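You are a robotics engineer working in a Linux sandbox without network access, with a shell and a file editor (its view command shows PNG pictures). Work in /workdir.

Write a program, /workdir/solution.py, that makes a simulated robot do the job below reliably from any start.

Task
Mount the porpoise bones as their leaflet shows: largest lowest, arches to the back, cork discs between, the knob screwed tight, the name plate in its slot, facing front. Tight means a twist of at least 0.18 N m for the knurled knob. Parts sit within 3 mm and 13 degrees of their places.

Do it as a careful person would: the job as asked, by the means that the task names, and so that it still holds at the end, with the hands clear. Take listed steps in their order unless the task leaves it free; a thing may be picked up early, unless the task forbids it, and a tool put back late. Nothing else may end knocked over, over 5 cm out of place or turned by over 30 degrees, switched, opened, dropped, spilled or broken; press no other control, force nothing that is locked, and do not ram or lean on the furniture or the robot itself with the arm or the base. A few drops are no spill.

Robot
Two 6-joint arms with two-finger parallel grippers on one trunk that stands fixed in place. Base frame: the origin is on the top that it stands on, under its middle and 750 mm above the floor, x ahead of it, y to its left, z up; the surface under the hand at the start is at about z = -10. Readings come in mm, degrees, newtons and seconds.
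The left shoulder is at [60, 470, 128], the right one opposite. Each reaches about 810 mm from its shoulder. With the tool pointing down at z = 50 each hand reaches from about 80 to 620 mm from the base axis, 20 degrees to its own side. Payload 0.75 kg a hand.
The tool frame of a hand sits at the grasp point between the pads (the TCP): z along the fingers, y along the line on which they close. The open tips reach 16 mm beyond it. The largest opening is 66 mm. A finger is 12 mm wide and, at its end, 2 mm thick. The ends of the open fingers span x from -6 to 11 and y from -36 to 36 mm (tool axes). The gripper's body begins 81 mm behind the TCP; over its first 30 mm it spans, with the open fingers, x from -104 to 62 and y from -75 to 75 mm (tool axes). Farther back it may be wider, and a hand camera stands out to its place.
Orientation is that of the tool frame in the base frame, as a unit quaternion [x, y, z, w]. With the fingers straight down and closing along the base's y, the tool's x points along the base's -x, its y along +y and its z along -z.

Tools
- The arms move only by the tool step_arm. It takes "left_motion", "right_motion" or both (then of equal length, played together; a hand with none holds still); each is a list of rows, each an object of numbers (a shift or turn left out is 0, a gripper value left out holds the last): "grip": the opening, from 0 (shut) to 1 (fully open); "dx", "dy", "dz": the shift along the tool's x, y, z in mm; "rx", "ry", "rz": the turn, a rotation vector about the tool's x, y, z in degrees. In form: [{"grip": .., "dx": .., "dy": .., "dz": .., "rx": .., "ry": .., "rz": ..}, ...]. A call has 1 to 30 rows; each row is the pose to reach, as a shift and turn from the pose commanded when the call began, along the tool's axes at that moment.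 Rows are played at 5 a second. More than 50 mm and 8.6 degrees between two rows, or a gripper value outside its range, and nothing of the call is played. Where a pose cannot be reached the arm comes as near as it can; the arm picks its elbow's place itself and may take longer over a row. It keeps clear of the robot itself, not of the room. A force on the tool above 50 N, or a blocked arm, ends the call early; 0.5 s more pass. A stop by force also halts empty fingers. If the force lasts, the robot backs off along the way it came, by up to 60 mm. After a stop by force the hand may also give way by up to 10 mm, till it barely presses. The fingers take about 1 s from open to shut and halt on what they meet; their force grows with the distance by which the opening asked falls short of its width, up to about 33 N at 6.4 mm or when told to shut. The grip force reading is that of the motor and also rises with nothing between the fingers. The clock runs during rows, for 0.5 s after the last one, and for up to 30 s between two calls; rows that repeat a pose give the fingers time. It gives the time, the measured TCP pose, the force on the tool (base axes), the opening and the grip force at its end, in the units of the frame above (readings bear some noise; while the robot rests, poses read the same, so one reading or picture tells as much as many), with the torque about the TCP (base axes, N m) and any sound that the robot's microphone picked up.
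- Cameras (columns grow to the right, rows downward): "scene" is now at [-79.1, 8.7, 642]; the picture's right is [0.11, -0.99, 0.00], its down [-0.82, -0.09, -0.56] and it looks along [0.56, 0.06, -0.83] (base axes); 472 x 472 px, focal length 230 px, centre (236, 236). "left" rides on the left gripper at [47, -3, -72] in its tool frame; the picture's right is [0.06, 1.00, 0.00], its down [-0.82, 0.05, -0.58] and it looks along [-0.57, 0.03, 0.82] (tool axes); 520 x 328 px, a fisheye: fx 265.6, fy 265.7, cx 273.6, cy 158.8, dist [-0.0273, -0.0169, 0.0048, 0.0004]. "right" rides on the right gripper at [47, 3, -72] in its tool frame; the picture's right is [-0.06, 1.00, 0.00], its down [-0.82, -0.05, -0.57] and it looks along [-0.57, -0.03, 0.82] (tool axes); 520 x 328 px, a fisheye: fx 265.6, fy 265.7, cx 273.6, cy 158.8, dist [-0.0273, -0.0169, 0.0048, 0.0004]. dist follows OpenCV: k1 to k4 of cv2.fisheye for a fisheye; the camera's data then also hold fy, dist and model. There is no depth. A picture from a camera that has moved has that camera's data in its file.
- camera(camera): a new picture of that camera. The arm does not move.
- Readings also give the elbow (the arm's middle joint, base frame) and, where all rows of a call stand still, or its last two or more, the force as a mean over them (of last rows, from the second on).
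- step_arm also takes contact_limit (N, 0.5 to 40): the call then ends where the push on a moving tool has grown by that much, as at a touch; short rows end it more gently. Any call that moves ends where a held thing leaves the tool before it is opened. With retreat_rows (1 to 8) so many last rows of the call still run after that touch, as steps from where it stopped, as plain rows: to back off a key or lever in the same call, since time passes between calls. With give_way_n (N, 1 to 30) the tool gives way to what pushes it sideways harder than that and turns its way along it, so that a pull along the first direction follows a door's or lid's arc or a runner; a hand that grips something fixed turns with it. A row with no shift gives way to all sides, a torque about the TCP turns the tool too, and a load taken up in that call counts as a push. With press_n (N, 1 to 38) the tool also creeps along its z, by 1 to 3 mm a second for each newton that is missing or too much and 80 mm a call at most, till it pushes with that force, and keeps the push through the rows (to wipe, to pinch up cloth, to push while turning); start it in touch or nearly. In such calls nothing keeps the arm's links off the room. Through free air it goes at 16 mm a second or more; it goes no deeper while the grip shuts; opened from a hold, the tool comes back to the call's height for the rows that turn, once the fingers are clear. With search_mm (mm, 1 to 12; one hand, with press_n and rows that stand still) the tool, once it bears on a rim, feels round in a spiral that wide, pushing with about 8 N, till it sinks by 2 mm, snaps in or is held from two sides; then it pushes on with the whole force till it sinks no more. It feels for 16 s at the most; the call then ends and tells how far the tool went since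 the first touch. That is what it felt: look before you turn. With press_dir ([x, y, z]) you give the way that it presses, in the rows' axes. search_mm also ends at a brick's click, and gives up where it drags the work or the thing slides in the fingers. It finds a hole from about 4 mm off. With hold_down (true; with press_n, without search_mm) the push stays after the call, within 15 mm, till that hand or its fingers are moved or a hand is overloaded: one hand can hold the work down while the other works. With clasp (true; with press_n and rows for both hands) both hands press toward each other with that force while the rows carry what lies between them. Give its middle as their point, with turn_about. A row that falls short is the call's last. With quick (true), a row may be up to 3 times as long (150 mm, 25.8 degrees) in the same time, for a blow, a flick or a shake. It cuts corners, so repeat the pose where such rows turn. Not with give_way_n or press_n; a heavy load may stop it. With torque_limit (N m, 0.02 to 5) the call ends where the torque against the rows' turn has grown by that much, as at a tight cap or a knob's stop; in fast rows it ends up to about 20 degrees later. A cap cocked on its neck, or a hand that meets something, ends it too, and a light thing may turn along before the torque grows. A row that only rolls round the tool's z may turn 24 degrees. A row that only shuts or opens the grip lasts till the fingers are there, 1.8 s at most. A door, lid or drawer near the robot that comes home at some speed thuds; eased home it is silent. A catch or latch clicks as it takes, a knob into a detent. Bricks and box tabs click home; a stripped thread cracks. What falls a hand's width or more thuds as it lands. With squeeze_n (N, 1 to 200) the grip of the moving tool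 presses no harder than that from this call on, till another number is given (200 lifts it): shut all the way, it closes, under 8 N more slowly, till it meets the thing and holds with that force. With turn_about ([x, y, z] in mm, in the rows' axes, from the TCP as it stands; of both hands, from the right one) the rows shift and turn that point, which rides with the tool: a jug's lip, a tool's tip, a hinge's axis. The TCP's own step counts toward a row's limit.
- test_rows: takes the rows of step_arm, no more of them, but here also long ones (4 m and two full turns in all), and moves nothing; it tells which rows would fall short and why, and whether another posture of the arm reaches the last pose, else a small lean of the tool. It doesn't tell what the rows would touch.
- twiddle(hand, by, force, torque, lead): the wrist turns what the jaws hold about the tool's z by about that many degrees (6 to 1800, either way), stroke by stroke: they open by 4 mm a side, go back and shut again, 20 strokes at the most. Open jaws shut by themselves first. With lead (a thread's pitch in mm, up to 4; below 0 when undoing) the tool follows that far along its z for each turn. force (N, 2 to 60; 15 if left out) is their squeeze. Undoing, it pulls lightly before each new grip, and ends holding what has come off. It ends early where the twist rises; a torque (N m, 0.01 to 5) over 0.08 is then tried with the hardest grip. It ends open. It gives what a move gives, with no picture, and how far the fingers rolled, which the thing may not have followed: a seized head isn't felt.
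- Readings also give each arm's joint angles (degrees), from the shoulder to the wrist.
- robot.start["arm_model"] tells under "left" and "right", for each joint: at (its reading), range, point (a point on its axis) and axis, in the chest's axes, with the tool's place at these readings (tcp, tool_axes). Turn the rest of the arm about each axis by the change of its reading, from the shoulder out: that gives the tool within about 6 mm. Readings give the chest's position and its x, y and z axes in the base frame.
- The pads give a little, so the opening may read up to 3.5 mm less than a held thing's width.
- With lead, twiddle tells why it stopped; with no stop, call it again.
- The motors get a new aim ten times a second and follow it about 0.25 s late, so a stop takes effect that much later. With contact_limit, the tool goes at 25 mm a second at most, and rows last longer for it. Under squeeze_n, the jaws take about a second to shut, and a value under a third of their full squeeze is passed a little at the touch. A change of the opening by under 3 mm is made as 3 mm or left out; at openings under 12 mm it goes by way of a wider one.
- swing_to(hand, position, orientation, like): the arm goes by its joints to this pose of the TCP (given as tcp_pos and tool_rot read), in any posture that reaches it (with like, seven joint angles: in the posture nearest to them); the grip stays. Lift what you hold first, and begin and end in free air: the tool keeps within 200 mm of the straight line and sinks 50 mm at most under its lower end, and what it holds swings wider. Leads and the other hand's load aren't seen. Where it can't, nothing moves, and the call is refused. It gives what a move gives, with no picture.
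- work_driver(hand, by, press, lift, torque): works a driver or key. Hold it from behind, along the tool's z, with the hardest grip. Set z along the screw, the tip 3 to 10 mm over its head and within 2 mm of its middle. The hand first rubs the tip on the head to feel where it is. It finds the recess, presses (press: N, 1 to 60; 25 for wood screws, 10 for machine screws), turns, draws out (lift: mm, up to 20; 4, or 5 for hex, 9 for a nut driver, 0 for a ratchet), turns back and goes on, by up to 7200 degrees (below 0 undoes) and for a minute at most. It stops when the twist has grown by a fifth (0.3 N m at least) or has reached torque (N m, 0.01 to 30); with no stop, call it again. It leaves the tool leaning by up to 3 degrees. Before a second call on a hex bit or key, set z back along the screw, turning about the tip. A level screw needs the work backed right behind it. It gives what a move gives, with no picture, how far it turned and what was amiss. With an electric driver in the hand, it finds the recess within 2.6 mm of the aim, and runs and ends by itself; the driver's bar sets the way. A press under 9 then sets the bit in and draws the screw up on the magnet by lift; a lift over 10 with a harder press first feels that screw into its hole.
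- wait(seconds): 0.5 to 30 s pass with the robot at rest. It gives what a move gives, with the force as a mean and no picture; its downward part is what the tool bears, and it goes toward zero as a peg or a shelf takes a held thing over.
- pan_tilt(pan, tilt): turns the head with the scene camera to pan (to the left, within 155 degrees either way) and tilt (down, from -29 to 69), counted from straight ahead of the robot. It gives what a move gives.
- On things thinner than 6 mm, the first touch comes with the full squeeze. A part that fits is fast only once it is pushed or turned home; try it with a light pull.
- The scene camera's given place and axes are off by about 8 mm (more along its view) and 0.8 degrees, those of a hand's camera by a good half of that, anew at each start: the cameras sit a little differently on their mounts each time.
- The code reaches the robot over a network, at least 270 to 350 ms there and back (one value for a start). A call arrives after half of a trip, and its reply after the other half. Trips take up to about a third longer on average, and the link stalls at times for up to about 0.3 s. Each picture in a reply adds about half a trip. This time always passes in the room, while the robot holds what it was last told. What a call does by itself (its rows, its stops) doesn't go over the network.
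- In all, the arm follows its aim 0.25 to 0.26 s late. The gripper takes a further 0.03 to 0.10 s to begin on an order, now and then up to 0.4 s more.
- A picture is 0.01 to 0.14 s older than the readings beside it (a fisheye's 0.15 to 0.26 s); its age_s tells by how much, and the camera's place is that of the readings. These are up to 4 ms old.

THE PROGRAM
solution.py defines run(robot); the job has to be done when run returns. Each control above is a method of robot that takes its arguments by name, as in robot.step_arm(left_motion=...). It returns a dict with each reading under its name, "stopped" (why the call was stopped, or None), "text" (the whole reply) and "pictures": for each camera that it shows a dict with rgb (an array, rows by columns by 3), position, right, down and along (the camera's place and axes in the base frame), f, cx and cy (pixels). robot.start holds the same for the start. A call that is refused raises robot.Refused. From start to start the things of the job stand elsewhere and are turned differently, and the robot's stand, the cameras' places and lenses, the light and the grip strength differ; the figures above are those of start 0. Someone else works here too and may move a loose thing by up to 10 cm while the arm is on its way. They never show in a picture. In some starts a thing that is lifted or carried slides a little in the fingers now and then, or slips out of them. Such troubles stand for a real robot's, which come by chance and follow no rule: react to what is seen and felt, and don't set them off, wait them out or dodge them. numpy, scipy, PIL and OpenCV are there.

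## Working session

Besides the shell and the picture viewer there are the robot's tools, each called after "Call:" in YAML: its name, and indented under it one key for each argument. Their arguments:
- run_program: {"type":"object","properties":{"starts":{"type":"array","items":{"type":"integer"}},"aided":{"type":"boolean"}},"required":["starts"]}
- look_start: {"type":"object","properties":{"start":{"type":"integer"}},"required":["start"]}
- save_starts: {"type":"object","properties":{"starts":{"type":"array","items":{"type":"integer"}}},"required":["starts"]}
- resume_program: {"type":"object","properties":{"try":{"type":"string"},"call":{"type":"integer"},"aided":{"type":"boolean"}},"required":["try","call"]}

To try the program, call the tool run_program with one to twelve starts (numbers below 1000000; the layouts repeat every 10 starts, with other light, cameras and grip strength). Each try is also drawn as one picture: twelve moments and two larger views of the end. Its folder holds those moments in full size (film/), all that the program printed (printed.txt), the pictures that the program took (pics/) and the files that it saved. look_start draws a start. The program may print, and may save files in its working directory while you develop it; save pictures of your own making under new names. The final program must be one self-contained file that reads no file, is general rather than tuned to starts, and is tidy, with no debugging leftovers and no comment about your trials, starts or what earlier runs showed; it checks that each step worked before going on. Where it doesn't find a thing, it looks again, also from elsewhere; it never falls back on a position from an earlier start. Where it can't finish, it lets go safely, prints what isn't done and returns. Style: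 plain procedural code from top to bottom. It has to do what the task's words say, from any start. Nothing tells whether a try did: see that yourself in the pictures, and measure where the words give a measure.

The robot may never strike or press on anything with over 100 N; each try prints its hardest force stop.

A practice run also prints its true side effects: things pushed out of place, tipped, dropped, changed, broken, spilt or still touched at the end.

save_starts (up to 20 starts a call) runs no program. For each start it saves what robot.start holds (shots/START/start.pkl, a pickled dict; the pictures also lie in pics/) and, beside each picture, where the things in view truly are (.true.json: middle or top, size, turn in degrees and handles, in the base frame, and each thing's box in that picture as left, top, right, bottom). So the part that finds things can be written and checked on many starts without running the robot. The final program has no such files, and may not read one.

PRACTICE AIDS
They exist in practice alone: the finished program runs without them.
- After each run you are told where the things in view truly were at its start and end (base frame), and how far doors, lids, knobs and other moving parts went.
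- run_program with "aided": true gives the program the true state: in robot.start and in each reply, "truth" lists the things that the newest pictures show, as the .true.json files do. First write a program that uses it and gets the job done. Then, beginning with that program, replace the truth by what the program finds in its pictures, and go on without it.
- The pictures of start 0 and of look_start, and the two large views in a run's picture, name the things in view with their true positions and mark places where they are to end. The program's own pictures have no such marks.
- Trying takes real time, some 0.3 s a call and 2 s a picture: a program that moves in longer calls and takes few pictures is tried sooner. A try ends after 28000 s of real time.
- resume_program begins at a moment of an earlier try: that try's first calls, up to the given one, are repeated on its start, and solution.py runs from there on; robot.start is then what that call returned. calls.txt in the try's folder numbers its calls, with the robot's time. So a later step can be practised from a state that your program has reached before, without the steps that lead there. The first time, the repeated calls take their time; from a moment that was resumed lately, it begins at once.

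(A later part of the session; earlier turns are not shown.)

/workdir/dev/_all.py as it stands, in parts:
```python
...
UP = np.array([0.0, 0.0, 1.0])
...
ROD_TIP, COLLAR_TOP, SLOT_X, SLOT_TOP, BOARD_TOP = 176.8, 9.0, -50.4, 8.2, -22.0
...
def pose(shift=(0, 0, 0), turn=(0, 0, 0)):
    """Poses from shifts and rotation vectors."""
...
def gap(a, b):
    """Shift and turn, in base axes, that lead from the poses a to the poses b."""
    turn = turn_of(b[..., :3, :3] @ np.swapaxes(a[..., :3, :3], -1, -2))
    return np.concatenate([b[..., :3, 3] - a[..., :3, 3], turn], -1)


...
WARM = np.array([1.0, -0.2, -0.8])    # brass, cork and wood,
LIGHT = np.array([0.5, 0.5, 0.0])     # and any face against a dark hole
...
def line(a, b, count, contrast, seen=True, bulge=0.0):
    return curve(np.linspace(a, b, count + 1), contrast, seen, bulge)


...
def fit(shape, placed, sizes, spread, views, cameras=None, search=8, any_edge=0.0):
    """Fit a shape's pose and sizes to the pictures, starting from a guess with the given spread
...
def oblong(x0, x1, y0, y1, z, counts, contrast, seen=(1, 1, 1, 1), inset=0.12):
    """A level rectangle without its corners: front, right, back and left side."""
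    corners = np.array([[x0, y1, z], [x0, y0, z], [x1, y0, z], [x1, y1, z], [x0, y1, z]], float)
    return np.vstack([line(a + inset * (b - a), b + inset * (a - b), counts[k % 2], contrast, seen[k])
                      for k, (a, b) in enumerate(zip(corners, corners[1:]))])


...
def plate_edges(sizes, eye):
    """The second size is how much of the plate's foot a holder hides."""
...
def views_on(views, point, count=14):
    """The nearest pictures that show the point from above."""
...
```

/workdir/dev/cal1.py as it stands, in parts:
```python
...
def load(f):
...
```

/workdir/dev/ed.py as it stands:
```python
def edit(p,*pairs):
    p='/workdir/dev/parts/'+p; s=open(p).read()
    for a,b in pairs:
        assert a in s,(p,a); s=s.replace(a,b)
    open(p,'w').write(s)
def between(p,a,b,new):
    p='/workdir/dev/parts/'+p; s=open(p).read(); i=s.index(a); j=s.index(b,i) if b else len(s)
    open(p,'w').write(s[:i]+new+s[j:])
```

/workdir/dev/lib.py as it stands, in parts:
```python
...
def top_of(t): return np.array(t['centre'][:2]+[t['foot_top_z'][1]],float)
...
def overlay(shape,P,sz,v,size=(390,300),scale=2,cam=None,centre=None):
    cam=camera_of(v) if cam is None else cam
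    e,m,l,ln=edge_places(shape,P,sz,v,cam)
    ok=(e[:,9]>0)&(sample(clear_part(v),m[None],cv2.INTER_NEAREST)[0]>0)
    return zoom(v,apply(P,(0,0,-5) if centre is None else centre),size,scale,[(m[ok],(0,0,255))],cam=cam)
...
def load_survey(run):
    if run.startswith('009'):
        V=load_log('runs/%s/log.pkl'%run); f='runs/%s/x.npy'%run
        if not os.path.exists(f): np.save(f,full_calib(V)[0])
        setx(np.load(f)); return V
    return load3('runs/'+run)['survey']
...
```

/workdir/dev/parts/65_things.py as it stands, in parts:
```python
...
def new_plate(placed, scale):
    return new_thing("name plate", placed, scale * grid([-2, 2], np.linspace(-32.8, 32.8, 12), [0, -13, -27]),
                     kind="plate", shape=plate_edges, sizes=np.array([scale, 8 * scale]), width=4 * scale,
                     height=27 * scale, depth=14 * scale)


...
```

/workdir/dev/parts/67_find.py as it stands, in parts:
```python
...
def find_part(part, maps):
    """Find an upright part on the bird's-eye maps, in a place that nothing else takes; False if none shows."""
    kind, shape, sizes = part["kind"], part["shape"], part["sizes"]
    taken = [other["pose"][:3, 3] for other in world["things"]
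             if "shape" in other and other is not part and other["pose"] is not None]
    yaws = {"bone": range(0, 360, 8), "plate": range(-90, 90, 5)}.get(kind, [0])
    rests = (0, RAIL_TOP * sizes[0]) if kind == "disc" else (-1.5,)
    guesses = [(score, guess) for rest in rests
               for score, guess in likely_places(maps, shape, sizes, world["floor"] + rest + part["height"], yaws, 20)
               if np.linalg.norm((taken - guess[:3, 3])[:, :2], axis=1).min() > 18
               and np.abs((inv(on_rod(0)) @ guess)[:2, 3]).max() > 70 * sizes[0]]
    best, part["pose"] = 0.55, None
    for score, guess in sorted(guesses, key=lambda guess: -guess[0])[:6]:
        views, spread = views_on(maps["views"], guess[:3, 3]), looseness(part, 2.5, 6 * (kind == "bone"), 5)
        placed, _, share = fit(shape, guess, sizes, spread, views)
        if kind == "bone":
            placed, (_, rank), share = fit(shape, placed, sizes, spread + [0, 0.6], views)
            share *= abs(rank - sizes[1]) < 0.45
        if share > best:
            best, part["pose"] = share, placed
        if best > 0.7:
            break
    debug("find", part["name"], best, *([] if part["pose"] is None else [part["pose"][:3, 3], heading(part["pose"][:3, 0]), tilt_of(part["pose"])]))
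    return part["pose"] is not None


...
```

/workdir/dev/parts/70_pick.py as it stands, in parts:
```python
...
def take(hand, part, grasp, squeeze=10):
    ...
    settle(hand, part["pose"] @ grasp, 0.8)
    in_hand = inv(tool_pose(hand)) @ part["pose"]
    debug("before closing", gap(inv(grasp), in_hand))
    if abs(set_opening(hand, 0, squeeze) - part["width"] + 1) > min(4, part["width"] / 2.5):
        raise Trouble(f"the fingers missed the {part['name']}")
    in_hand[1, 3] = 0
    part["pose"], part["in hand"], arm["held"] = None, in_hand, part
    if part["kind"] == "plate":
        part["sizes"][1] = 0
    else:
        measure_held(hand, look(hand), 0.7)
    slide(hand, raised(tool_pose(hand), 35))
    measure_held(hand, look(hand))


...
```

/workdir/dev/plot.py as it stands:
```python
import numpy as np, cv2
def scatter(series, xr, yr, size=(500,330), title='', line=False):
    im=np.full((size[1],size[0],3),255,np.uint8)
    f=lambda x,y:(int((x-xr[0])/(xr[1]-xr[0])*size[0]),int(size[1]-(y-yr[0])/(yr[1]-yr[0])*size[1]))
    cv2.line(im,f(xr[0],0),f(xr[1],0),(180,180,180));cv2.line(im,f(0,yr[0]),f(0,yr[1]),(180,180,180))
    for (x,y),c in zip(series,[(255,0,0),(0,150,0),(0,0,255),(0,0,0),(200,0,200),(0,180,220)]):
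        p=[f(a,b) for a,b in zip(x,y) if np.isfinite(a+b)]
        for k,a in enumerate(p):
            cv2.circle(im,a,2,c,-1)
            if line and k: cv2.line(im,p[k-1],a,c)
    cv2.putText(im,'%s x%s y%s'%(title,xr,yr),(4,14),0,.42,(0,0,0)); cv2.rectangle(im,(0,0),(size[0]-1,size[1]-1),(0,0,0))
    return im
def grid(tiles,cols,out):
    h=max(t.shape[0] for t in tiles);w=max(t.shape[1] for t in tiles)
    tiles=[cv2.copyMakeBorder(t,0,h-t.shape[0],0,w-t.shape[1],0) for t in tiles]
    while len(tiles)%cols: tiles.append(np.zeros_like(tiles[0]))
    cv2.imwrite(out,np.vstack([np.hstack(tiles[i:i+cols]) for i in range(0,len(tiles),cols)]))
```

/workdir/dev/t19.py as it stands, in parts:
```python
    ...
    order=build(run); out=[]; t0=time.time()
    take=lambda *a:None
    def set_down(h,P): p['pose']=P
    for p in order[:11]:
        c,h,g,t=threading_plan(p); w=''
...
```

```bash
cd /workdir && cat dev/parts/50_see.py dev/parts/55_fit.py dev/parts/57_shapes.py; cat dev/ed.py
```

```text
# ---------------------------------------------------------------- pictures

# Corners of a finger's tip and of its root in the tool frame, with the hand shut.
FINGER_PIECES = np.array([
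    [[8.7, 0, 16.4], [8.7, 2, 16.4], [-2.2, 0, 16.4], [-20, 3, -45], [-24, 4, -81], [25.5, 20, -45]],
    [[25.5, 32, -45], [25.5, 2, -45], [25.5, 2, -70], [25.5, 36, -70], [-24, 4, -81], [-20, 36, -45]]])


def told_camera(picture):
    return frame(picture["position"], [picture["right"], picture["down"], picture["along"]])


def look(hand):
    """A picture of the hand's camera, with the joint readings and the opening at that moment."""
    arm = arms[hand]
    picture = world["robot"].camera(camera=hand)["pictures"][hand]
    q = solve(hand, told_camera(picture) @ inv(arm["told mount"]), arm["q"])
    return {"hand": hand, "q": q, "width": arm["width"], "rgb": np.ascontiguousarray(picture["rgb"]),
            "focus": np.array([picture["f"], picture["fy"]]), "centre": np.array([picture["cx"], picture["cy"]]),
            "lens": np.append(picture["dist"][::-1], 1)}


def camera_of(view):
    return tool_pose(view["hand"], view["q"]) @ arms[view["hand"]]["mount"]


def pixels(view, points):
    """Where points, given in the camera's axes, lie in the picture."""
    radius = np.hypot(points[..., :1], points[..., 1:2]) + 1e-9
    angle = np.minimum(np.arctan2(radius, points[..., 2:]), 1.45)
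    return points[..., :2] / radius * angle * np.polyval(view["lens"], angle ** 2) * view["focus"] + view["centre"]


def rays(view, uv):
    """Directions of pixels in the camera's axes."""
    xy = (uv - view["centre"]) / view["focus"]
    angle = radius = np.linalg.norm(xy, axis=-1, keepdims=True) + 1e-9
    for _ in range(8):
        angle = radius / np.polyval(view["lens"], angle ** 2)
    return np.concatenate([xy / radius * np.sin(angle), np.cos(angle)], -1)


def sample(image, uv, blend=cv2.INTER_LINEAR):
    return cv2.remap(image, uv.astype(np.float32), None, blend)


def clear_part(view):
    """Mask of the pixels that show the room, not the fingers or the lens's rim."""
    if "clear" not in view:
        mask = np.zeros(view["rgb"].shape[:2], np.uint8)
        cv2.circle(mask, tuple(int(v) for v in view["centre"]), 268, 1, -1)
        share = np.linspace(0, 1, 8)[:, None, None, None]
        for corners in FINGER_PIECES + [0, view["width"] / 2, 0]:
            points = (corners * share + corners[:, None] * (1 - share)).reshape(-1, 3)
            for side in (1, -1):
                uv = pixels(view, apply(inv(arms[view["hand"]]["mount"]), points * [1, side, 1]))
                cv2.fillConvexPoly(mask, cv2.convexHull(uv.round().astype(np.int32)), 0)
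        view["clear"] = mask
    return view["clear"]


# ---------------------------------------------------------------- fitting outlines to pictures

PALE = np.array([0.0, 0.35, 0.65])    # colour weights that make bone stand out,
WARM = np.array([1.0, -0.2, -0.8])    # brass, cork and wood,
LIGHT = np.array([0.5, 0.5, 0.0])     # and any face against a dark hole


def curve(points, contrast, seen=True, bulge=0.0):
    """Edge pieces along a line of points. The side that contrast favours lies to the left as
    seen from the camera; a rounded edge shows bulge mm to the right of its line."""
    count = len(points) - 1
    return np.column_stack([points[:-1], points[1:], np.broadcast_to(contrast, (count, 3)),
                            np.broadcast_to(seen, count), np.broadcast_to(bulge, count)])


def line(a, b, count, contrast, seen=True, bulge=0.0):
    return curve(np.linspace(a, b, count + 1), contrast, seen, bulge)


def colours(view):
    if "smooth" not in view:
        view["smooth"] = cv2.GaussianBlur(view["rgb"], (0, 0), 0.7)
    return view["smooth"]


def edge_places(shape, placed, sizes, view, camera):
    """The shape's edge pieces, with their middles, left normals and lengths in the picture."""
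    t = inv(camera) @ placed
    edges = shape(sizes, inv(t)[:3, 3])
    ends = apply(t, edges[:, :6].reshape(-1, 2, 3))
    middle = ends.mean(1)
    across = np.cross(middle, ends[:, 1] - ends[:, 0])
    across *= edges[:, 10:] / (np.linalg.norm(across, axis=1, keepdims=True) + 1e-9)
    uv = pixels(view, ends + across[:, None])
    along = uv[:, 1] - uv[:, 0]
    length = np.linalg.norm(along, axis=1) + 1e-9
    return edges, uv.mean(1), along[:, ::-1] * [1, -1] / length[:, None], length


def edge_strength(view, edges, middle, left, length, offsets, any_edge):
    """How plainly each piece's edge shows at each offset along its normal, from 0 to 1."""
    steps = np.arange(offsets[0] - 1, offsets[-1] + 1.1, 0.5)
    uv = middle[:, None] + left[:, None] * steps[:, None]
    aside = (left[:, ::-1] * [1, -1] * np.clip(length / 3, 0.6, 3)[:, None])[:, None]
    rgb = sum(sample(colours(view), uv + k * aside).astype(float) for k in (-1, 0, 1)) / 3
    change = rgb[:, 4:] - rgb[:, :-4]
    rise = np.maximum(np.einsum("nkc,nc->nk", change, edges[:, 6:9]),
                      any_edge * np.linalg.norm(change, axis=2))
    clear = sample(clear_part(view), uv, cv2.INTER_NEAREST)
    return rise / (rise + 14) * np.minimum(clear[:, 4:], clear[:, :-4])


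def best_shift(jac, strength, offsets, spread):
    """Search the unknowns at random, in ever narrower rounds, for where most edges show."""
    rng, rows = np.random.default_rng(0), np.arange(len(jac))
    mean, root = np.zeros(len(spread)), np.diag(spread)
    for blur in (5, 4, 3, 2, 1.5):
        soft = ndimage.gaussian_filter1d(strength, blur, axis=1, mode="constant")
        tries = mean + rng.standard_normal((1200, len(spread))) @ root.T
        columns = np.clip(np.round(2 * (tries @ jac.T - offsets[0])), 0, len(offsets) - 1).astype(int)
        score = soft[rows, columns].mean(1) - 0.002 * ((tries / spread) ** 2).sum(1)
        elite = tries[np.argsort(-score)[:30]]
        mean = elite[:6].mean(0)
        root = np.linalg.cholesky(np.atleast_2d(np.cov(elite.T)) + np.diag((0.03 * spread) ** 2))
    return mean


def fit(shape, placed, sizes, spread, views, cameras=None, search=8, any_edge=0.0):
    """Fit a shape's pose and sizes to the pictures, starting from a guess with the given spread
    (shifts, turns, sizes); any_edge is the worth of edges whose colours are not as expected.
    Returns the pose, the sizes and the share of edges found."""
    cameras = [camera_of(view) for view in views] if cameras is None else cameras
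    spread = np.pad(np.array(spread, float), (0, 6 + len(sizes) - len(spread)))
    free = np.flatnonzero(spread)
    slack = np.concatenate([spread[free], np.full(2 * len(views), 0.5 if len(views) > 1 else 0.01)])
    x, share = np.zeros(len(slack)), 0.0

    def state(values):
        full = np.zeros(len(spread))
        full[free] = values[:len(free)]
        return placed @ pose(full[:3], full[3:6]), sizes + full[6:]

    for turn, width in enumerate((search, min(search, 5), 3, 2, 2)):
        offsets, parts = np.arange(-width, width + 0.1, 0.5), []
        for k, (view, camera) in enumerate(zip(views, cameras)):
            edges, middle, left, length = edge_places(shape, *state(x), view, camera)
            own = slice(len(free) + 2 * k, len(free) + 2 * k + 2)
            jac = np.zeros((len(edges), len(x)))
            for n, nudge in enumerate(np.eye(len(x))[:len(free)] * 0.01):
                jac[:, n] = ((edge_places(shape, *state(x + nudge), view, camera)[1] - middle) * left).sum(1) / 0.01
            jac[:, own], middle = left, middle + x[own]
            near = middle[:, None] + left[:, None] * [[-1.5], [1.5]]
            keep = (edges[:, 9] > 0) & (length > 0.5) & sample(clear_part(view), near, cv2.INTER_NEAREST).all(1)
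            if keep.any():
                strength = edge_strength(view, edges[keep], middle[keep], left[keep], length[keep], offsets, any_edge)
                parts.append((jac[keep], strength, edges[keep, 9] * np.minimum(length[keep] / 4, 1)))
        if sum(len(part[0]) for part in parts) < 12:
            return placed, sizes, 0.0
        jac, strength, worth = (np.concatenate(column) for column in zip(*parts))
        if turn == 0:
            x[:len(free)] = best_shift(jac[:, :len(free)], strength * worth[:, None], offsets, spread[free])
            continue
        rows = np.arange(len(jac))
        peak = (strength * np.exp(-0.5 * (offsets / width) ** 2))[:, 1:-1].argmax(1) + 1
        before, top, after = (strength[rows, peak + k] for k in (-1, 0, 1))
        miss = offsets[peak] + np.clip(0.25 * (after - before) / np.maximum(2 * top - before - after, 1e-3), -0.5, 0.5)
        step = np.zeros(len(x))
        for scale in (width / 2, width / 3, width / 3):
            weight = 4 * worth * top ** 2 / (1 + ((miss - jac @ step) / scale) ** 2) ** 2
            step = np.linalg.solve((jac.T * weight) @ jac + np.diag(slack ** -2.0),
                                   jac.T @ (weight * miss) - x / slack ** 2)
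        x += step
        share = np.average((np.abs(miss - jac @ step) < 1) & (top > 0.3), weights=worth)
    return *state(x), share


# ---------------------------------------------------------------- the shapes of the things
# A part's origin is the middle of its top face; x points to its back and z up.

def rim(radius, z, eye, contrast, low, high, round_off=0.0, count=36, worth=1.0):
    """A level circle; seen where the wall below it faces the eye by between low and high."""
    angles = np.linspace(0, 360, count + 1)
    points = flat(angles) * np.reshape(radius - round_off, (-1, 1)) + UP * z
    facing = (flat(angles[1:] - 180 / count) * unit(eye - (points[1:] + points[:-1]) / 2)).sum(1)
    return curve(points, contrast, worth * ((facing > low) & (facing < high)), round_off)


def tube(points, radius, contrast, seen=True):
    """Both sides of a round bar."""
    radius, seen = (np.broadcast_to(v, len(points) - 1) for v in (radius, seen))
    return np.vstack([curve(points, contrast, seen, radius), curve(points[::-1], contrast, seen[::-1], radius[::-1])])


def oblong(x0, x1, y0, y1, z, counts, contrast, seen=(1, 1, 1, 1), inset=0.12):
    """A level rectangle without its corners: front, right, back and left side."""
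    corners = np.array([[x0, y1, z], [x0, y0, z], [x1, y0, z], [x1, y1, z], [x0, y1, z]], float)
    return np.vstack([line(a + inset * (b - a), b + inset * (a - b), counts[k % 2], contrast, seen[k])
                      for k, (a, b) in enumerate(zip(corners, corners[1:]))])


def bone_sizes(scale, rank):
    """Body radius, height, half span of the wings and length of the spine; rank 0 is the largest."""
    return scale * (np.array([19.9, 24, 60.2, 65.8]) - rank * np.array([1.48, 1.04, 7.03, 7.2]))


def bone_edges(sizes, eye):
    scale, rank = sizes
    radius, height, span, spine = bone_sizes(scale, rank)
    hole = 3.96 * scale
    parts = [oblong(-hole, hole, -hole, hole, 0, (4, 4), -LIGHT, (2, 2, 2, 2), 0.16),
             rim(radius + 0.1, -1.9, eye, PALE, -1, 0.1, 1.5), rim(radius + 0.1, 1.5 - height, eye, PALE, 0.25, 1, 1.5),
             rim(radius - 1.6, -0.2, eye, -PALE, 0.3, 1, worth=0.4),
             tube(np.linspace(-0.5, -0.85, 4)[:, None] * height * UP, radius * np.array([0.93, 0.94, 0.97]), PALE,
                  0.6 * (math.hypot(*eye[:2]) > 1.3 * eye[2]))]
    wing = (radius + 2, span, 6.6 * scale - height, 2.2, np.linspace(6.5, 7.5, 8) * scale * (1 - rank / 15), 2.1)
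    back = (radius + 12, spine, scale * (0.86 * rank - 15.8), 0, np.full(8, 2.15 * scale), 5.1 * scale)
    for angle, (first, last, z, sweep, wide, thick) in ((90, wing), (-90, wing), (0, back)):
        out = flat(angle)
        points = np.linspace(out * first, out * (last - min(4, wide[-1])) + [sweep, 0, 0], 9) + UP * z
        middle = (points[1:] + points[:-1]) / 2
        sight = eye - middle
        slant = np.arctan2(sight[:, 2], np.abs(sight @ flat(angle + 90)))
        level = sight[:, :2] / np.maximum(sight[:, 2:], 1e-3)
        past = np.clip(-(middle[:, :2] * level).sum(1) / (level ** 2 + 1e-9).sum(1), -z - height, -z)
        seen = 0.6 * (np.linalg.norm(middle[:, :2] + past[:, None] * level, axis=1) > radius + 2)
        parts.append(tube(points, np.hypot(wide * np.sin(slant), thick * np.cos(slant)), PALE, seen))
        tip = out * (last - wide[-1]) + flat(angle + np.linspace(-40, 40, 4)) * (wide[-1] - 1.5)
        parts.append(curve(tip + [sweep, 0, z], PALE, seen[-1], 1.5))
    return np.vstack(parts)


def disc_edges(sizes, eye):
    radius, height, hole = sizes[0] * np.array([12.15, 4.8, 5.9])
    return np.vstack([rim(radius, -0.5, eye, WARM, -1, 0.05, 0.5, 28),
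                      rim(radius, 0.5 - height, eye, WARM, 0.05, 1, 0.5, 28),
                      rim(hole, 0, eye, -LIGHT, -0.05, 1, 0, 18)])


def knob_edges(sizes, eye):
    radius, height, body, neck = sizes[0] * np.array([12.13, 20, 13.7, 7.5])
    return np.vstack([rim(radius, -2.5, eye, WARM, -1, 0.0, 2.5, 28), rim(radius, 1 - body, eye, WARM, 0.0, 0.45, 1, 28),
                      tube(np.linspace(-3, 1 - body, 5)[:, None] * UP, radius, WARM, math.hypot(*eye[:2]) > 0.4 * eye[2]),
                      rim(neck, -height, eye, WARM, 0.6, 1, 0, 20)])


def plate_edges(sizes, eye):
    """The second size is how much of the plate's foot a holder hides."""
    x, y, height = sizes[0] * np.array([2, 32.8, 27])
    facing = (eye[0] < -x, eye[1] < -y, eye[0] > x, eye[1] > y)
    parts = [oblong(-x, x, -y, y, 0, (14, 3), WARM, [1 - 0.3 * f for f in facing], 0.1),
             oblong(-x, x, -y, y, -height, (14, 3), WARM, [f and sizes[1] < 1 for f in facing], 0.1)]
    for k, corner in enumerate(([-x, -y, 0], [x, -y, 0], [x, y, 0], [-x, y, 0])):
        ends = [corner - UP, corner - UP * (height - sizes[1] - 1)]
        parts.append(line(*ends[::-1 if facing[k] else 1], 6, WARM, facing[k] != facing[(k + 1) % 4]))
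    return np.vstack(parts)


def stand_edges(sizes, eye):
    """The origin is on the rod's axis, level with the top of the wooden block.
    The second size is the height up to which parts hide the rod."""
    scale, hidden = sizes
    eye, tip = eye / scale, ROD_TIP
    facing = (eye[0] < -62, eye[1] < -60, eye[0] > 52, eye[1] > 60)
    parts = [oblong(-61.2, 51.5, -59, 59, -0.5, (14, 14), WARM, [not f for f in facing]),
             oblong(-62.2, 52.3, -59.9, 59.9, -12, (14, 14), WARM, facing)]
    facing = (eye[0] < -58, eye[1] < -41, eye[0] > -42, eye[1] > 41)
    parts += [oblong(-58.3, -42.5, -40.6, 40.6, SLOT_TOP, (12, 3), LIGHT, [not f for f in facing]),
              oblong(-58.3, -42.5, -40.6, 40.6, 0, (12, 3), LIGHT, facing),
              oblong(SLOT_X - 2.07, SLOT_X + 2.07, -33.2, 33.2, SLOT_TOP, (12, 2), -LIGHT)]
    heights = np.linspace(15, tip - 17, 36)
    parts += [tube(heights[:, None] * UP, 3.78 * np.abs(unit(eye[:2])).sum(), WARM, heights[:-1] > hidden / scale),
              tube(np.linspace(tip - 10, tip - 1.5, 5)[:, None] * UP, 2.2, WARM, hidden / scale < tip),
              rim(2.2, tip - 1, eye, WARM, -1, -0.2 if hidden / scale < tip else -1, 1, 6)]
    edges = np.vstack(parts)
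    edges[:, [0, 1, 2, 3, 4, 5, 10]] *= scale
    return edges


def edit(p,*pairs):
    p='/workdir/dev/parts/'+p; s=open(p).read()
    for a,b in pairs:
        assert a in s,(p,a); s=s.replace(a,b)
    open(p,'w').write(s)
def between(p,a,b,new):
    p='/workdir/dev/parts/'+p; s=open(p).read(); i=s.index(a); j=s.index(b,i) if b else len(s)
    open(p,'w').write(s[:i]+new+s[j:])
```

```bash
cd /workdir && cat > dev/t20.py <<'EOF'
from lib import *
T=[]
for run in ['017_start10','017_start25','017_start12']:
    V=load_survey(run); L=pickle.load(open('runs/%s/log.pkl'%run,'rb'))
    t=[t for r in L['replies'][:200] for t in r[2].get('truth',[]) if 'plate' in t['name']][0]
    s=t['size'][0]/65.5; P=pose(top_of(t),UP*(t['yaw']+90)); sz=np.array([s,8*s])
    W=views_on(V,P[:3,3])
    for ae in (0,.4):
        Q,_,sh=fit(plate_edges,P,sz,[2.5,2.5,2.5,0,0,5],W,any_edge=ae); print(run,t['size'],len(W),gap(P,Q),round(sh,2))
    T+=[overlay(plate_edges,Q,sz,v,(390,260),3) for v in W[:8:2]]
tiles(T,4,'v/m1.png')
EOF
python dev/t20.py
```

```text
017_start10 [66.0, 4.0, 27.0] 9 [-2.08  2.04  0.82  0.    0.    0.39] 0.59
017_start10 [66.0, 4.0, 27.0] 9 [-2.11  1.97  0.87  0.    0.    0.36] 0.83
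017_start25 [68.0, 4.0, 28.0] 12 [-6.78 -0.05 -2.41  0.    0.    0.09] 0.58
017_start25 [68.0, 4.0, 28.0] 12 [-6.51  0.2  -2.39  0.    0.   -0.06] 0.79
017_start12 [65.0, 4.0, 27.0] 14 [-1.23 -0.93 -1.94  0.    0.    1.06] 0.57
017_start12 [65.0, 4.0, 27.0] 14 [-1.36 -0.81 -1.74  0.    0.    0.92] 0.89
```

View /workdir/v/m1.png

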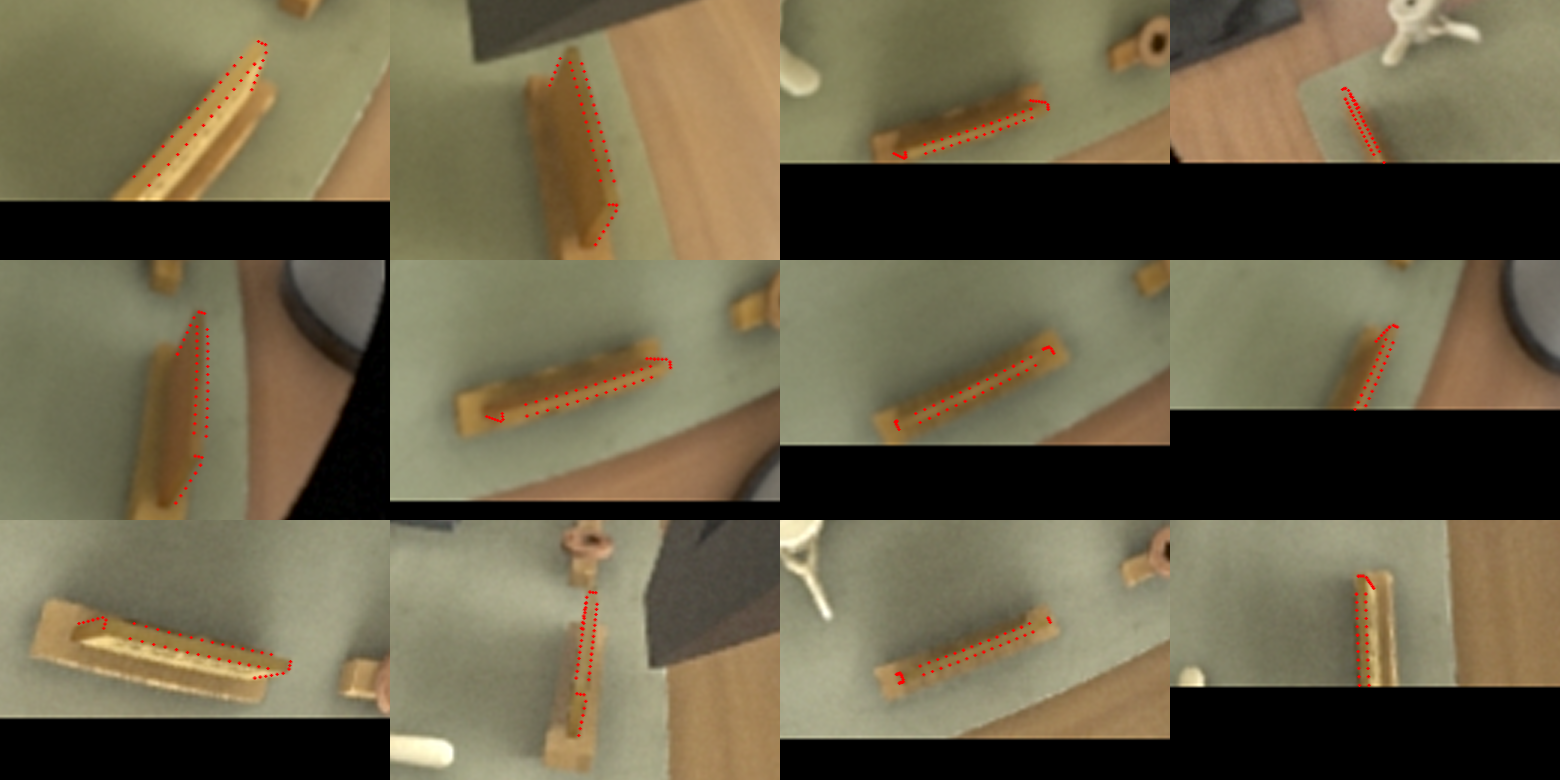

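```bash
cd /workdir && python - <<'EOF'
import sys; sys.path.insert(0,'dev')
from ed import *
edit('67_find.py',("placed, _, share = fit(shape, guess, sizes, spread, views)","placed, _, share = fit(shape, guess, sizes, spread, views, any_edge=0.4 * (kind == \"plate\"))"))
s=open('dev/t19.py').read()
s=s.replace("""    take=lambda *a:None
    def set_down(h,P): p['pose']=P
""","""    import lib; lib.take=lambda *a:None
    lib.set_down=lambda h,P:p.update(pose=P)
""")
open('dev/t19.py','w').write(s)
EOF
rm -f dev/world_*.pkl; (timeout 560 python dev/t19.py 0 1 2 3 4 > /tmp/a.txt 2>&1 & timeout 560 python dev/t19.py 5 6 7 8 9 > /tmp/b.txt 2>&1; wait); cat /tmp/a.txt /tmp/b.txt
```

```text
['find knob 0.98 [ 192.04 -163.53   15.85] 0.00 0.00', 'find name plate 0.84 [179.75 207.03  23.74] 2.44 0.00']
017_start10 r3 l1 l2 l1 l2 r1 r1 r1 r1 r0 l1 knob ((4.290258906184288), 'left') (20, 90) plate ((6.1004350301355865), 'right') (40, 22, 8.048199724315573) 4
['find knob 0.98 [ 117.56 -246.53   22.45] 0.00 0.00', 'find name plate 0.85 [136.4  138.56  30.8 ] -4.03 0.00']
009_start1 r4 l0 r2 l0 l2 l1 r2 r1 l0 r1 l2 knob ((0.0019254403203661083), 'right') (0, 90) plate ((10.405989476306697), 'right') (35, 22, 7.043210389257282) 5
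['find knob 0.96 [ 244.39 -224.08   20.29] 0.00 0.00', 'find name plate 0.67 [254.54 137.48  26.94] 7.89 0.00']
017_start12 r1 l0 Rinf>r0 l0 Rinf>r0 r1 r2 l0 l1 l1 l2 knob ((5.7755057719999225), 'right') (15, 70) plate ((7.749235680997395), 'right') (40, 22, 7.453588918428126) 4
['find knob 0.93 [ 155.2  -262.33   16.44] 0.00 0.00', 'find name plate 0.87 [155.91 119.13  24.47] 0.44 0.00']
017_start3 r3 l0 r1 l0 l2 l0 r2 l1 r3 l1 r1 knob ((0.012437880088518035), 'right') (0, 90) plate ((14.931572961719528), 'right') (40, 22, 6.976554141160164) 4
['find knob 0.94 [ 209.32 -231.5    23.88] 0.00 0.00', 'find name plate 0.78 [222.68 139.88  30.12] -3.48 0.00']
017_start14 r4 l1 l2 l1 r0 l0 r2 r1 r2 l1 r0 knob ((0.5124193765477618), 'right') (5, 90) plate ((4.833537056477838), 'right') (35, 22, 8.54240614083937) 4
['find knob 0.95 [ 148.55 -250.56   17.59] 0.00 0.00', 'find name plate 0.62 [ 91.99 147.22  21.59] 6.76 0.00']
017_start25 r5 l1 r1 l0 l4 r1 r2 r1 l1 r1 l6 knob ((0.011073595815513745), 'right') (0, 90) plate (inf, 'left') (50, 6, 7.995924617126221) 4
['find knob 0.90 [ 168.39 -279.71   21.13] 0.00 0.00', 'find name plate 0.55']
Traceback (most recent call last):
  File "/workdir/dev/t19.py", line 29, in <module>
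    try: f(p)
         ~^^^
  File "/workdir/dev/_all.py", line 1621, in plate_plan
    cost = taking_cost(hand, plate, grasp, points) + strain(hand, tools[0]) + max(0, 9 - free) ** 2
           ~~~~~~~~~~~^^^^^^^^^^^^^^^^^^^^^^^^^^^^
  File "/workdir/dev/_all.py", line 1255, in taking_cost
    tool = part["pose"] @ grasp
           ~~~~~~~~~~~~~^~~~~~~
ValueError: matmul: Input operand 0 does not have enough dimensions (has 0, gufunc core with signature (n?,k),(k,m?)->(n?,m?) requires 1)
```

```bash
cd /workdir && cat > dev/t20.py <<'EOF'
from lib import *
def both(sizes,eye):
    s,hid,X,Y,Z,B=sizes; X,Y,Z,B=s*X,s*Y,s*Z,s*B
    facing = (eye[0] < -X, eye[1] < -Y, eye[0] > X, eye[1] > Y)
    return np.vstack([plate_edges(sizes[:2],eye),oblong(-X,X,-Y,Y,Z,(14,3),WARM,[not f for f in facing]),oblong(-X,X,-Y,Y,B,(14,3),WARM,facing)])
T=[]
for run in ['017_start10','017_start25','017_start12','017_start6','017_start14','017_start18']:
    V=load_survey(run); L=pickle.load(open('runs/%s/log.pkl'%run,'rb'))
    t=[t for r in L['replies'][:200] for t in r[2].get('truth',[]) if 'plate' in t['name']][0]
    s=t['size'][0]/65.5; P=pose(top_of(t),UP*(t['yaw']+90)); sz=np.array([s,8*s,6,40,-20,-27])
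    W=views_on(V,P[:3,3]); Q=P
    for k in range(2): Q,sz,sh=fit(both,Q,sz,[2.5,2.5,2.5,0,0,3,0,0,1,1.5,2,1.5],W,any_edge=.4)
    print(run,t['size'],t['foot_top_z'],t['yaw'],len(W),gap(P,Q),sz,round(sh,2))
    T+=[overlay(both,Q,sz,v,(390,200),2.5) for v in W[1:9:2]]
tiles(T,4,'v/m1.png')
EOF
python dev/t20.py
```

```text
017_start10 [66.0, 4.0, 27.0] [-4.0, 23.0] -88.0 9 [-2.5   1.19  0.46  0.    0.    0.44] [  1.01   8.06   7.62  39.88 -18.75 -26.92] 0.88
017_start25 [68.0, 4.0, 28.0] [-3.0, 26.0] -83.0 12 [-6.35  0.22 -2.44  0.    0.   -0.02] [  1.04   8.31   7.59  40.49 -18.3  -26.86] 0.83
017_start12 [65.0, 4.0, 27.0] [1.0, 28.0] -89.0 14 [-1.73 -1.27 -0.78  0.    0.    0.96] [  0.99   7.94   7.68  40.56 -20.19 -27.46] 0.91
017_start6 [71.0, 4.0, 29.0] [-1.0, 28.0] -92.0 11 [-0.02 -2.52  0.26  0.    0.    0.28] [  1.08   8.67   7.87  40.28 -18.82 -27.18] 0.87
017_start14 [70.0, 4.0, 29.0] [2.0, 31.0] -94.0 14 [-4.27  1.3   0.26  0.    0.    0.44] [  1.07   8.55   7.42  40.07 -18.7  -26.98] 0.84
017_start18 [73.0, 4.0, 30.0] [2.0, 32.0] -94.0 11 [-1.73  1.93  1.46  0.    0.    0.13] [  1.11   8.92   7.68  40.41 -18.44 -26.77] 0.87
```

View /workdir/v/m1.png

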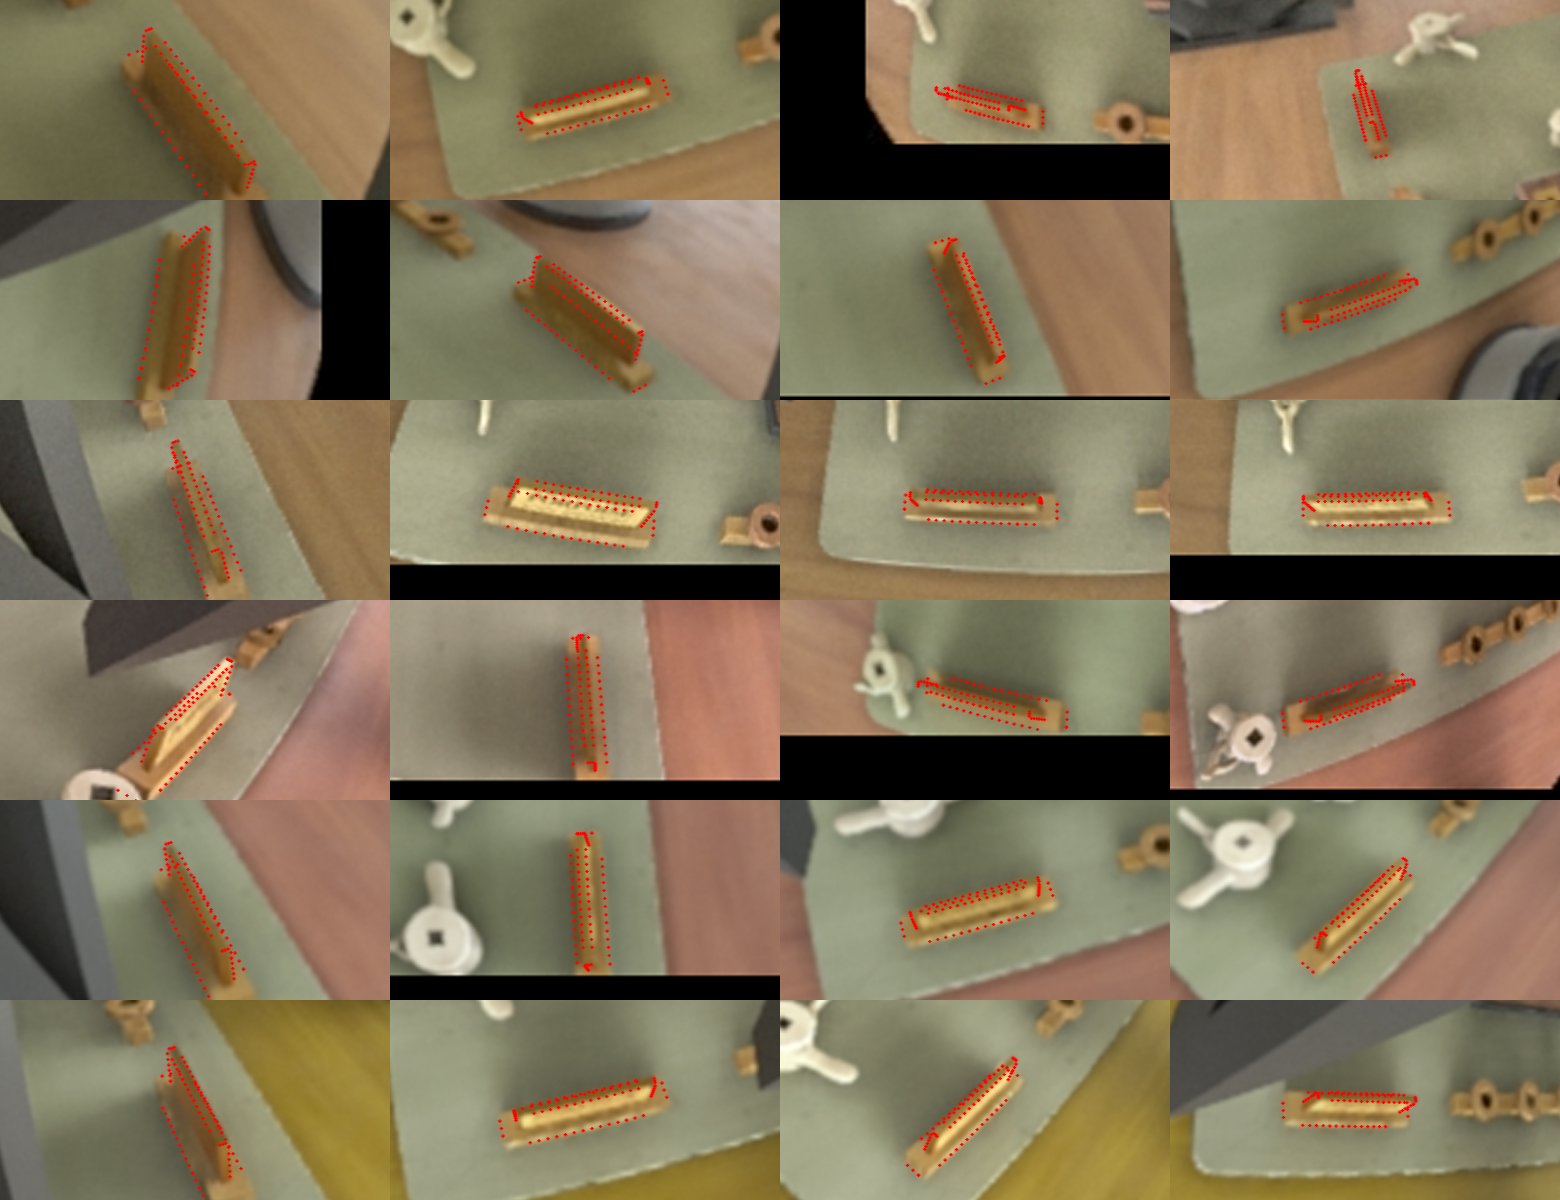

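```bash
cd /workdir && python - <<'EOF'
import sys; sys.path.insert(0,'dev')
from ed import *
between('57_shapes.py','def plate_edges','def stand_edges','''def holder_edges(middle, foot, scale, eye, contrast, worth=1.0):
    """The outline of a slotted block that holds the name plate."""
    x, y = 7.8 * scale, 40.5 * scale
    facing = np.array([eye[0] < middle - x, eye[1] < -y, eye[0] > middle + x, eye[1] > y])
    return np.vstack([oblong(middle - x, middle + x, -y, y, foot + SLOT_TOP * scale, (12, 3), contrast, worth * ~facing),
                      oblong(middle - x, middle + x, -y, y, foot, (12, 3), contrast, worth * facing)])


def plate_edges(sizes, eye):
    """The second size is how much of the plate's foot a holder hides, the third the worth of that holder's edges."""
    x, y, height = sizes[0] * np.array([2, 32.8, 27])
    facing = (eye[0] < -x, eye[1] < -y, eye[0] > x, eye[1] > y)
    parts = [oblong(-x, x, -y, y, 0, (14, 3), WARM, [1 - 0.3 * f for f in facing], 0.1),
             oblong(-x, x, -y, y, -height, (14, 3), WARM, [f and sizes[1] < 1 for f in facing], 0.1),
             holder_edges(0, -height, sizes[0], eye, WARM, sizes[2])]
    for k, corner in enumerate(([-x, -y, 0], [x, -y, 0], [x, y, 0], [-x, y, 0])):
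        ends = [corner - UP, corner - UP * (height - sizes[1] - 1)]
        parts.append(line(*ends[::-1 if facing[k] else 1], 6, WARM, facing[k] != facing[(k + 1) % 4]))
    return np.vstack(parts)


''')
edit('57_shapes.py',('''             oblong(-62.2, 52.3, -59.9, 59.9, -12, (14, 14), WARM, facing)]
    facing = (eye[0] < -58, eye[1] < -41, eye[0] > -42, eye[1] > 41)
    parts += [oblong(-58.3, -42.5, -40.6, 40.6, SLOT_TOP, (12, 3), LIGHT, [not f for f in facing]),
              oblong(-58.3, -42.5, -40.6, 40.6, 0, (12, 3), LIGHT, facing),
              oblong(''','''             oblong(-62.2, 52.3, -59.9, 59.9, -12, (14, 14), WARM, facing), holder_edges(SLOT_X, 0, 1, eye, LIGHT),
             oblong('''))
edit('65_things.py',("sizes=np.array([scale, 8 * scale]), width=4 * scale,","sizes=np.array([scale, SLOT_TOP * scale, 1]), width=4 * scale,"))
edit('70_pick.py',('part["sizes"][1] = 0','part["sizes"][1:] = 0'))
s=open('dev/t19.py').read()
EOF
rm -f dev/world_*.pkl; (timeout 560 python dev/t19.py 0 1 2 3 4 10 > /tmp/a.txt 2>&1 & timeout 560 python dev/t19.py 5 6 7 8 9 11 > /tmp/b.txt 2>&1; wait); cat /tmp/a.txt /tmp/b.txt
```

```text
['find knob 0.97 [ 192.04 -163.54   15.86] 0.00 0.00', 'find name plate 0.86 [179.4  206.09  23.17] 2.48 0.00']
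017_start10 r3 l1 l2 l1 l2 r1 r1 r1 r1 r0 l1 knob ((4.290484568200794), 'left') (20, 90) plate ((6.092218667581629), 'right') (40, 22, 8.06355296526587) 4
['find knob 0.99 [ 117.56 -246.53   22.41] 0.00 0.00', 'find name plate 0.89 [136.34 138.32  30.35] -3.84 0.00']
009_start1 r4 l0 r2 l0 l2 l1 r2 r1 l0 r1 l2 knob ((0.0019241227294011793), 'right') (0, 90) plate ((10.38211908929944), 'right') (35, 22, 7.052797229524854) 4
['find knob 0.96 [ 244.39 -224.09   20.32] 0.00 0.00', 'find name plate 0.92 [256.26 138.15  26.88] 1.95 0.00']
017_start12 r1 l0 Rinf>r0 l0 Rinf>r0 r1 r2 l0 l1 l1 l2 knob ((5.774281472760611), 'right') (15, 70) plate ((7.733485025051644), 'right') (40, 22, 7.444135387832054) 4
['find knob 0.89 [ 155.19 -262.32   16.4 ] 0.00 0.00', 'find name plate 0.84 [155.62 119.14  24.64] 0.40 0.00']
017_start3 r3 l0 r1 l0 l2 l0 r2 l1 r3 l1 r1 knob ((0.012440534164856918), 'right') (0, 90) plate ((14.941328175881914), 'right') (40, 22, 6.973195143094105) 4
['find knob 0.91 [ 209.32 -231.51   23.88] 0.00 0.00', 'find name plate 0.88 [221.91 140.15  31.06] -3.65 0.00']
017_start14 r4 l1 l2 l1 r0 l0 r2 r1 r2 l1 r0 knob ((0.5122875782017131), 'right') (5, 90) plate ((4.8255792253861545), 'right') (35, 22, 8.538505095750276) 5
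Traceback (most recent call last):
  File "/workdir/dev/t19.py", line 19, in <module>
    order=build(run); out=[]; t0=time.time()
  File "/workdir/dev/t19.py", line 3, in build
    V=load_survey(run); maps={'views':V}; LOG['lines'].clear(); f='dev/world_%s.pkl'%run
  File "/workdir/dev/lib.py", line 101, in load_survey
    if not os.path.exists(f): np.save(f,full_calib(V)[0])
                                        ~~~~~~~~~~^^^
  File "/workdir/dev/lib.py", line 20, in full_calib
    return calibrate(V,M,np.zeros(24),SPREAD,np.zeros(24),(25,15,10,7,5,3,2,1.4,1,.7,.5,.5,.5))
TypeError: calibrate() takes 2 positional arguments but 6 were given
['find knob 0.97 [ 148.55 -250.55   17.6 ] 0.00 0.00', 'find name plate 0.80 [ 94.65 138.17  23.73] 6.92 0.00']
017_start25 r5 l1 r1 l0 l4 r1 r2 r1 l1 r1 l6 knob ((0.01102602006287706), 'right') (0, 90) plate (inf, 'left') (50, 6, 7.993262282458524) 4
['find knob 0.92 [ 168.39 -279.71   21.19] 0.00 0.00', 'find name plate 0.88 [180.94 100.45  28.15] -1.76 0.00']
017_start6 r6 l2 l3 l1 r2 r1 r2 r1 r2 l1 r2 knob ((0.0012990288175028556), 'right') (0, 90) plate ((6.6607980784499725), 'left') (35, 22, 8.915329942677827) 3
['find knob 0.89 [ 119.87 -211.     23.6 ] 0.00 0.00', 'find name plate 0.84 [136.85 151.17  29.64] -0.43 0.00']
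017_start7 r3 l0 l2 l1 l2 l0 r2 r1 r1 r1 l3 knob ((0.08165715236313195), 'right') (0, 90) plate ((13.115991210567405), 'right') (40, 22, 7.334387395733555) 4
['find knob 0.95 [ 185.28 -286.4    24.55] 0.00 0.00', 'find name plate 0.88 [207.29 112.1   33.51] -3.87 0.00']
017_start18 r6 l2 r2 l2 r2 r1 r1 r1 r1 r1 Rinf>r0 knob ((0.005783386697935664), 'right') (0, 90) plate ((7.822086454559432), 'left') (40, 22, 11.602285937622128) 4
['find knob 0.96 [ 221.86 -271.74   20.46] 0.00 0.00', 'find name plate 0.87 [171.75 140.74  28.78] 6.29 0.00']
009_start29 r6 l2 l3 l0 r0 r1 r2 l0 r1 l1 l2 knob ((1.0824927003764062), 'right') (10, 90) plate ((6.666849985015966), 'right') (40, 22, 11.241252905687787) 6
Traceback (most recent call last):
  File "/workdir/dev/t19.py", line 19, in <module>
    order=build(run); out=[]; t0=time.time()
  File "/workdir/dev/t19.py", line 3, in build
    V=load_survey(run); maps={'views':V}; LOG['lines'].clear(); f='dev/world_%s.pkl'%run
  File "/workdir/dev/lib.py", line 101, in load_survey
    if not os.path.exists(f): np.save(f,full_calib(V)[0])
                                        ~~~~~~~~~~^^^
  File "/workdir/dev/lib.py", line 20, in full_calib
    return calibrate(V,M,np.zeros(24),SPREAD,np.zeros(24),(25,15,10,7,5,3,2,1.4,1,.7,.5,.5,.5))
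TypeError: calibrate() takes 2 positional arguments but 6 were given
```

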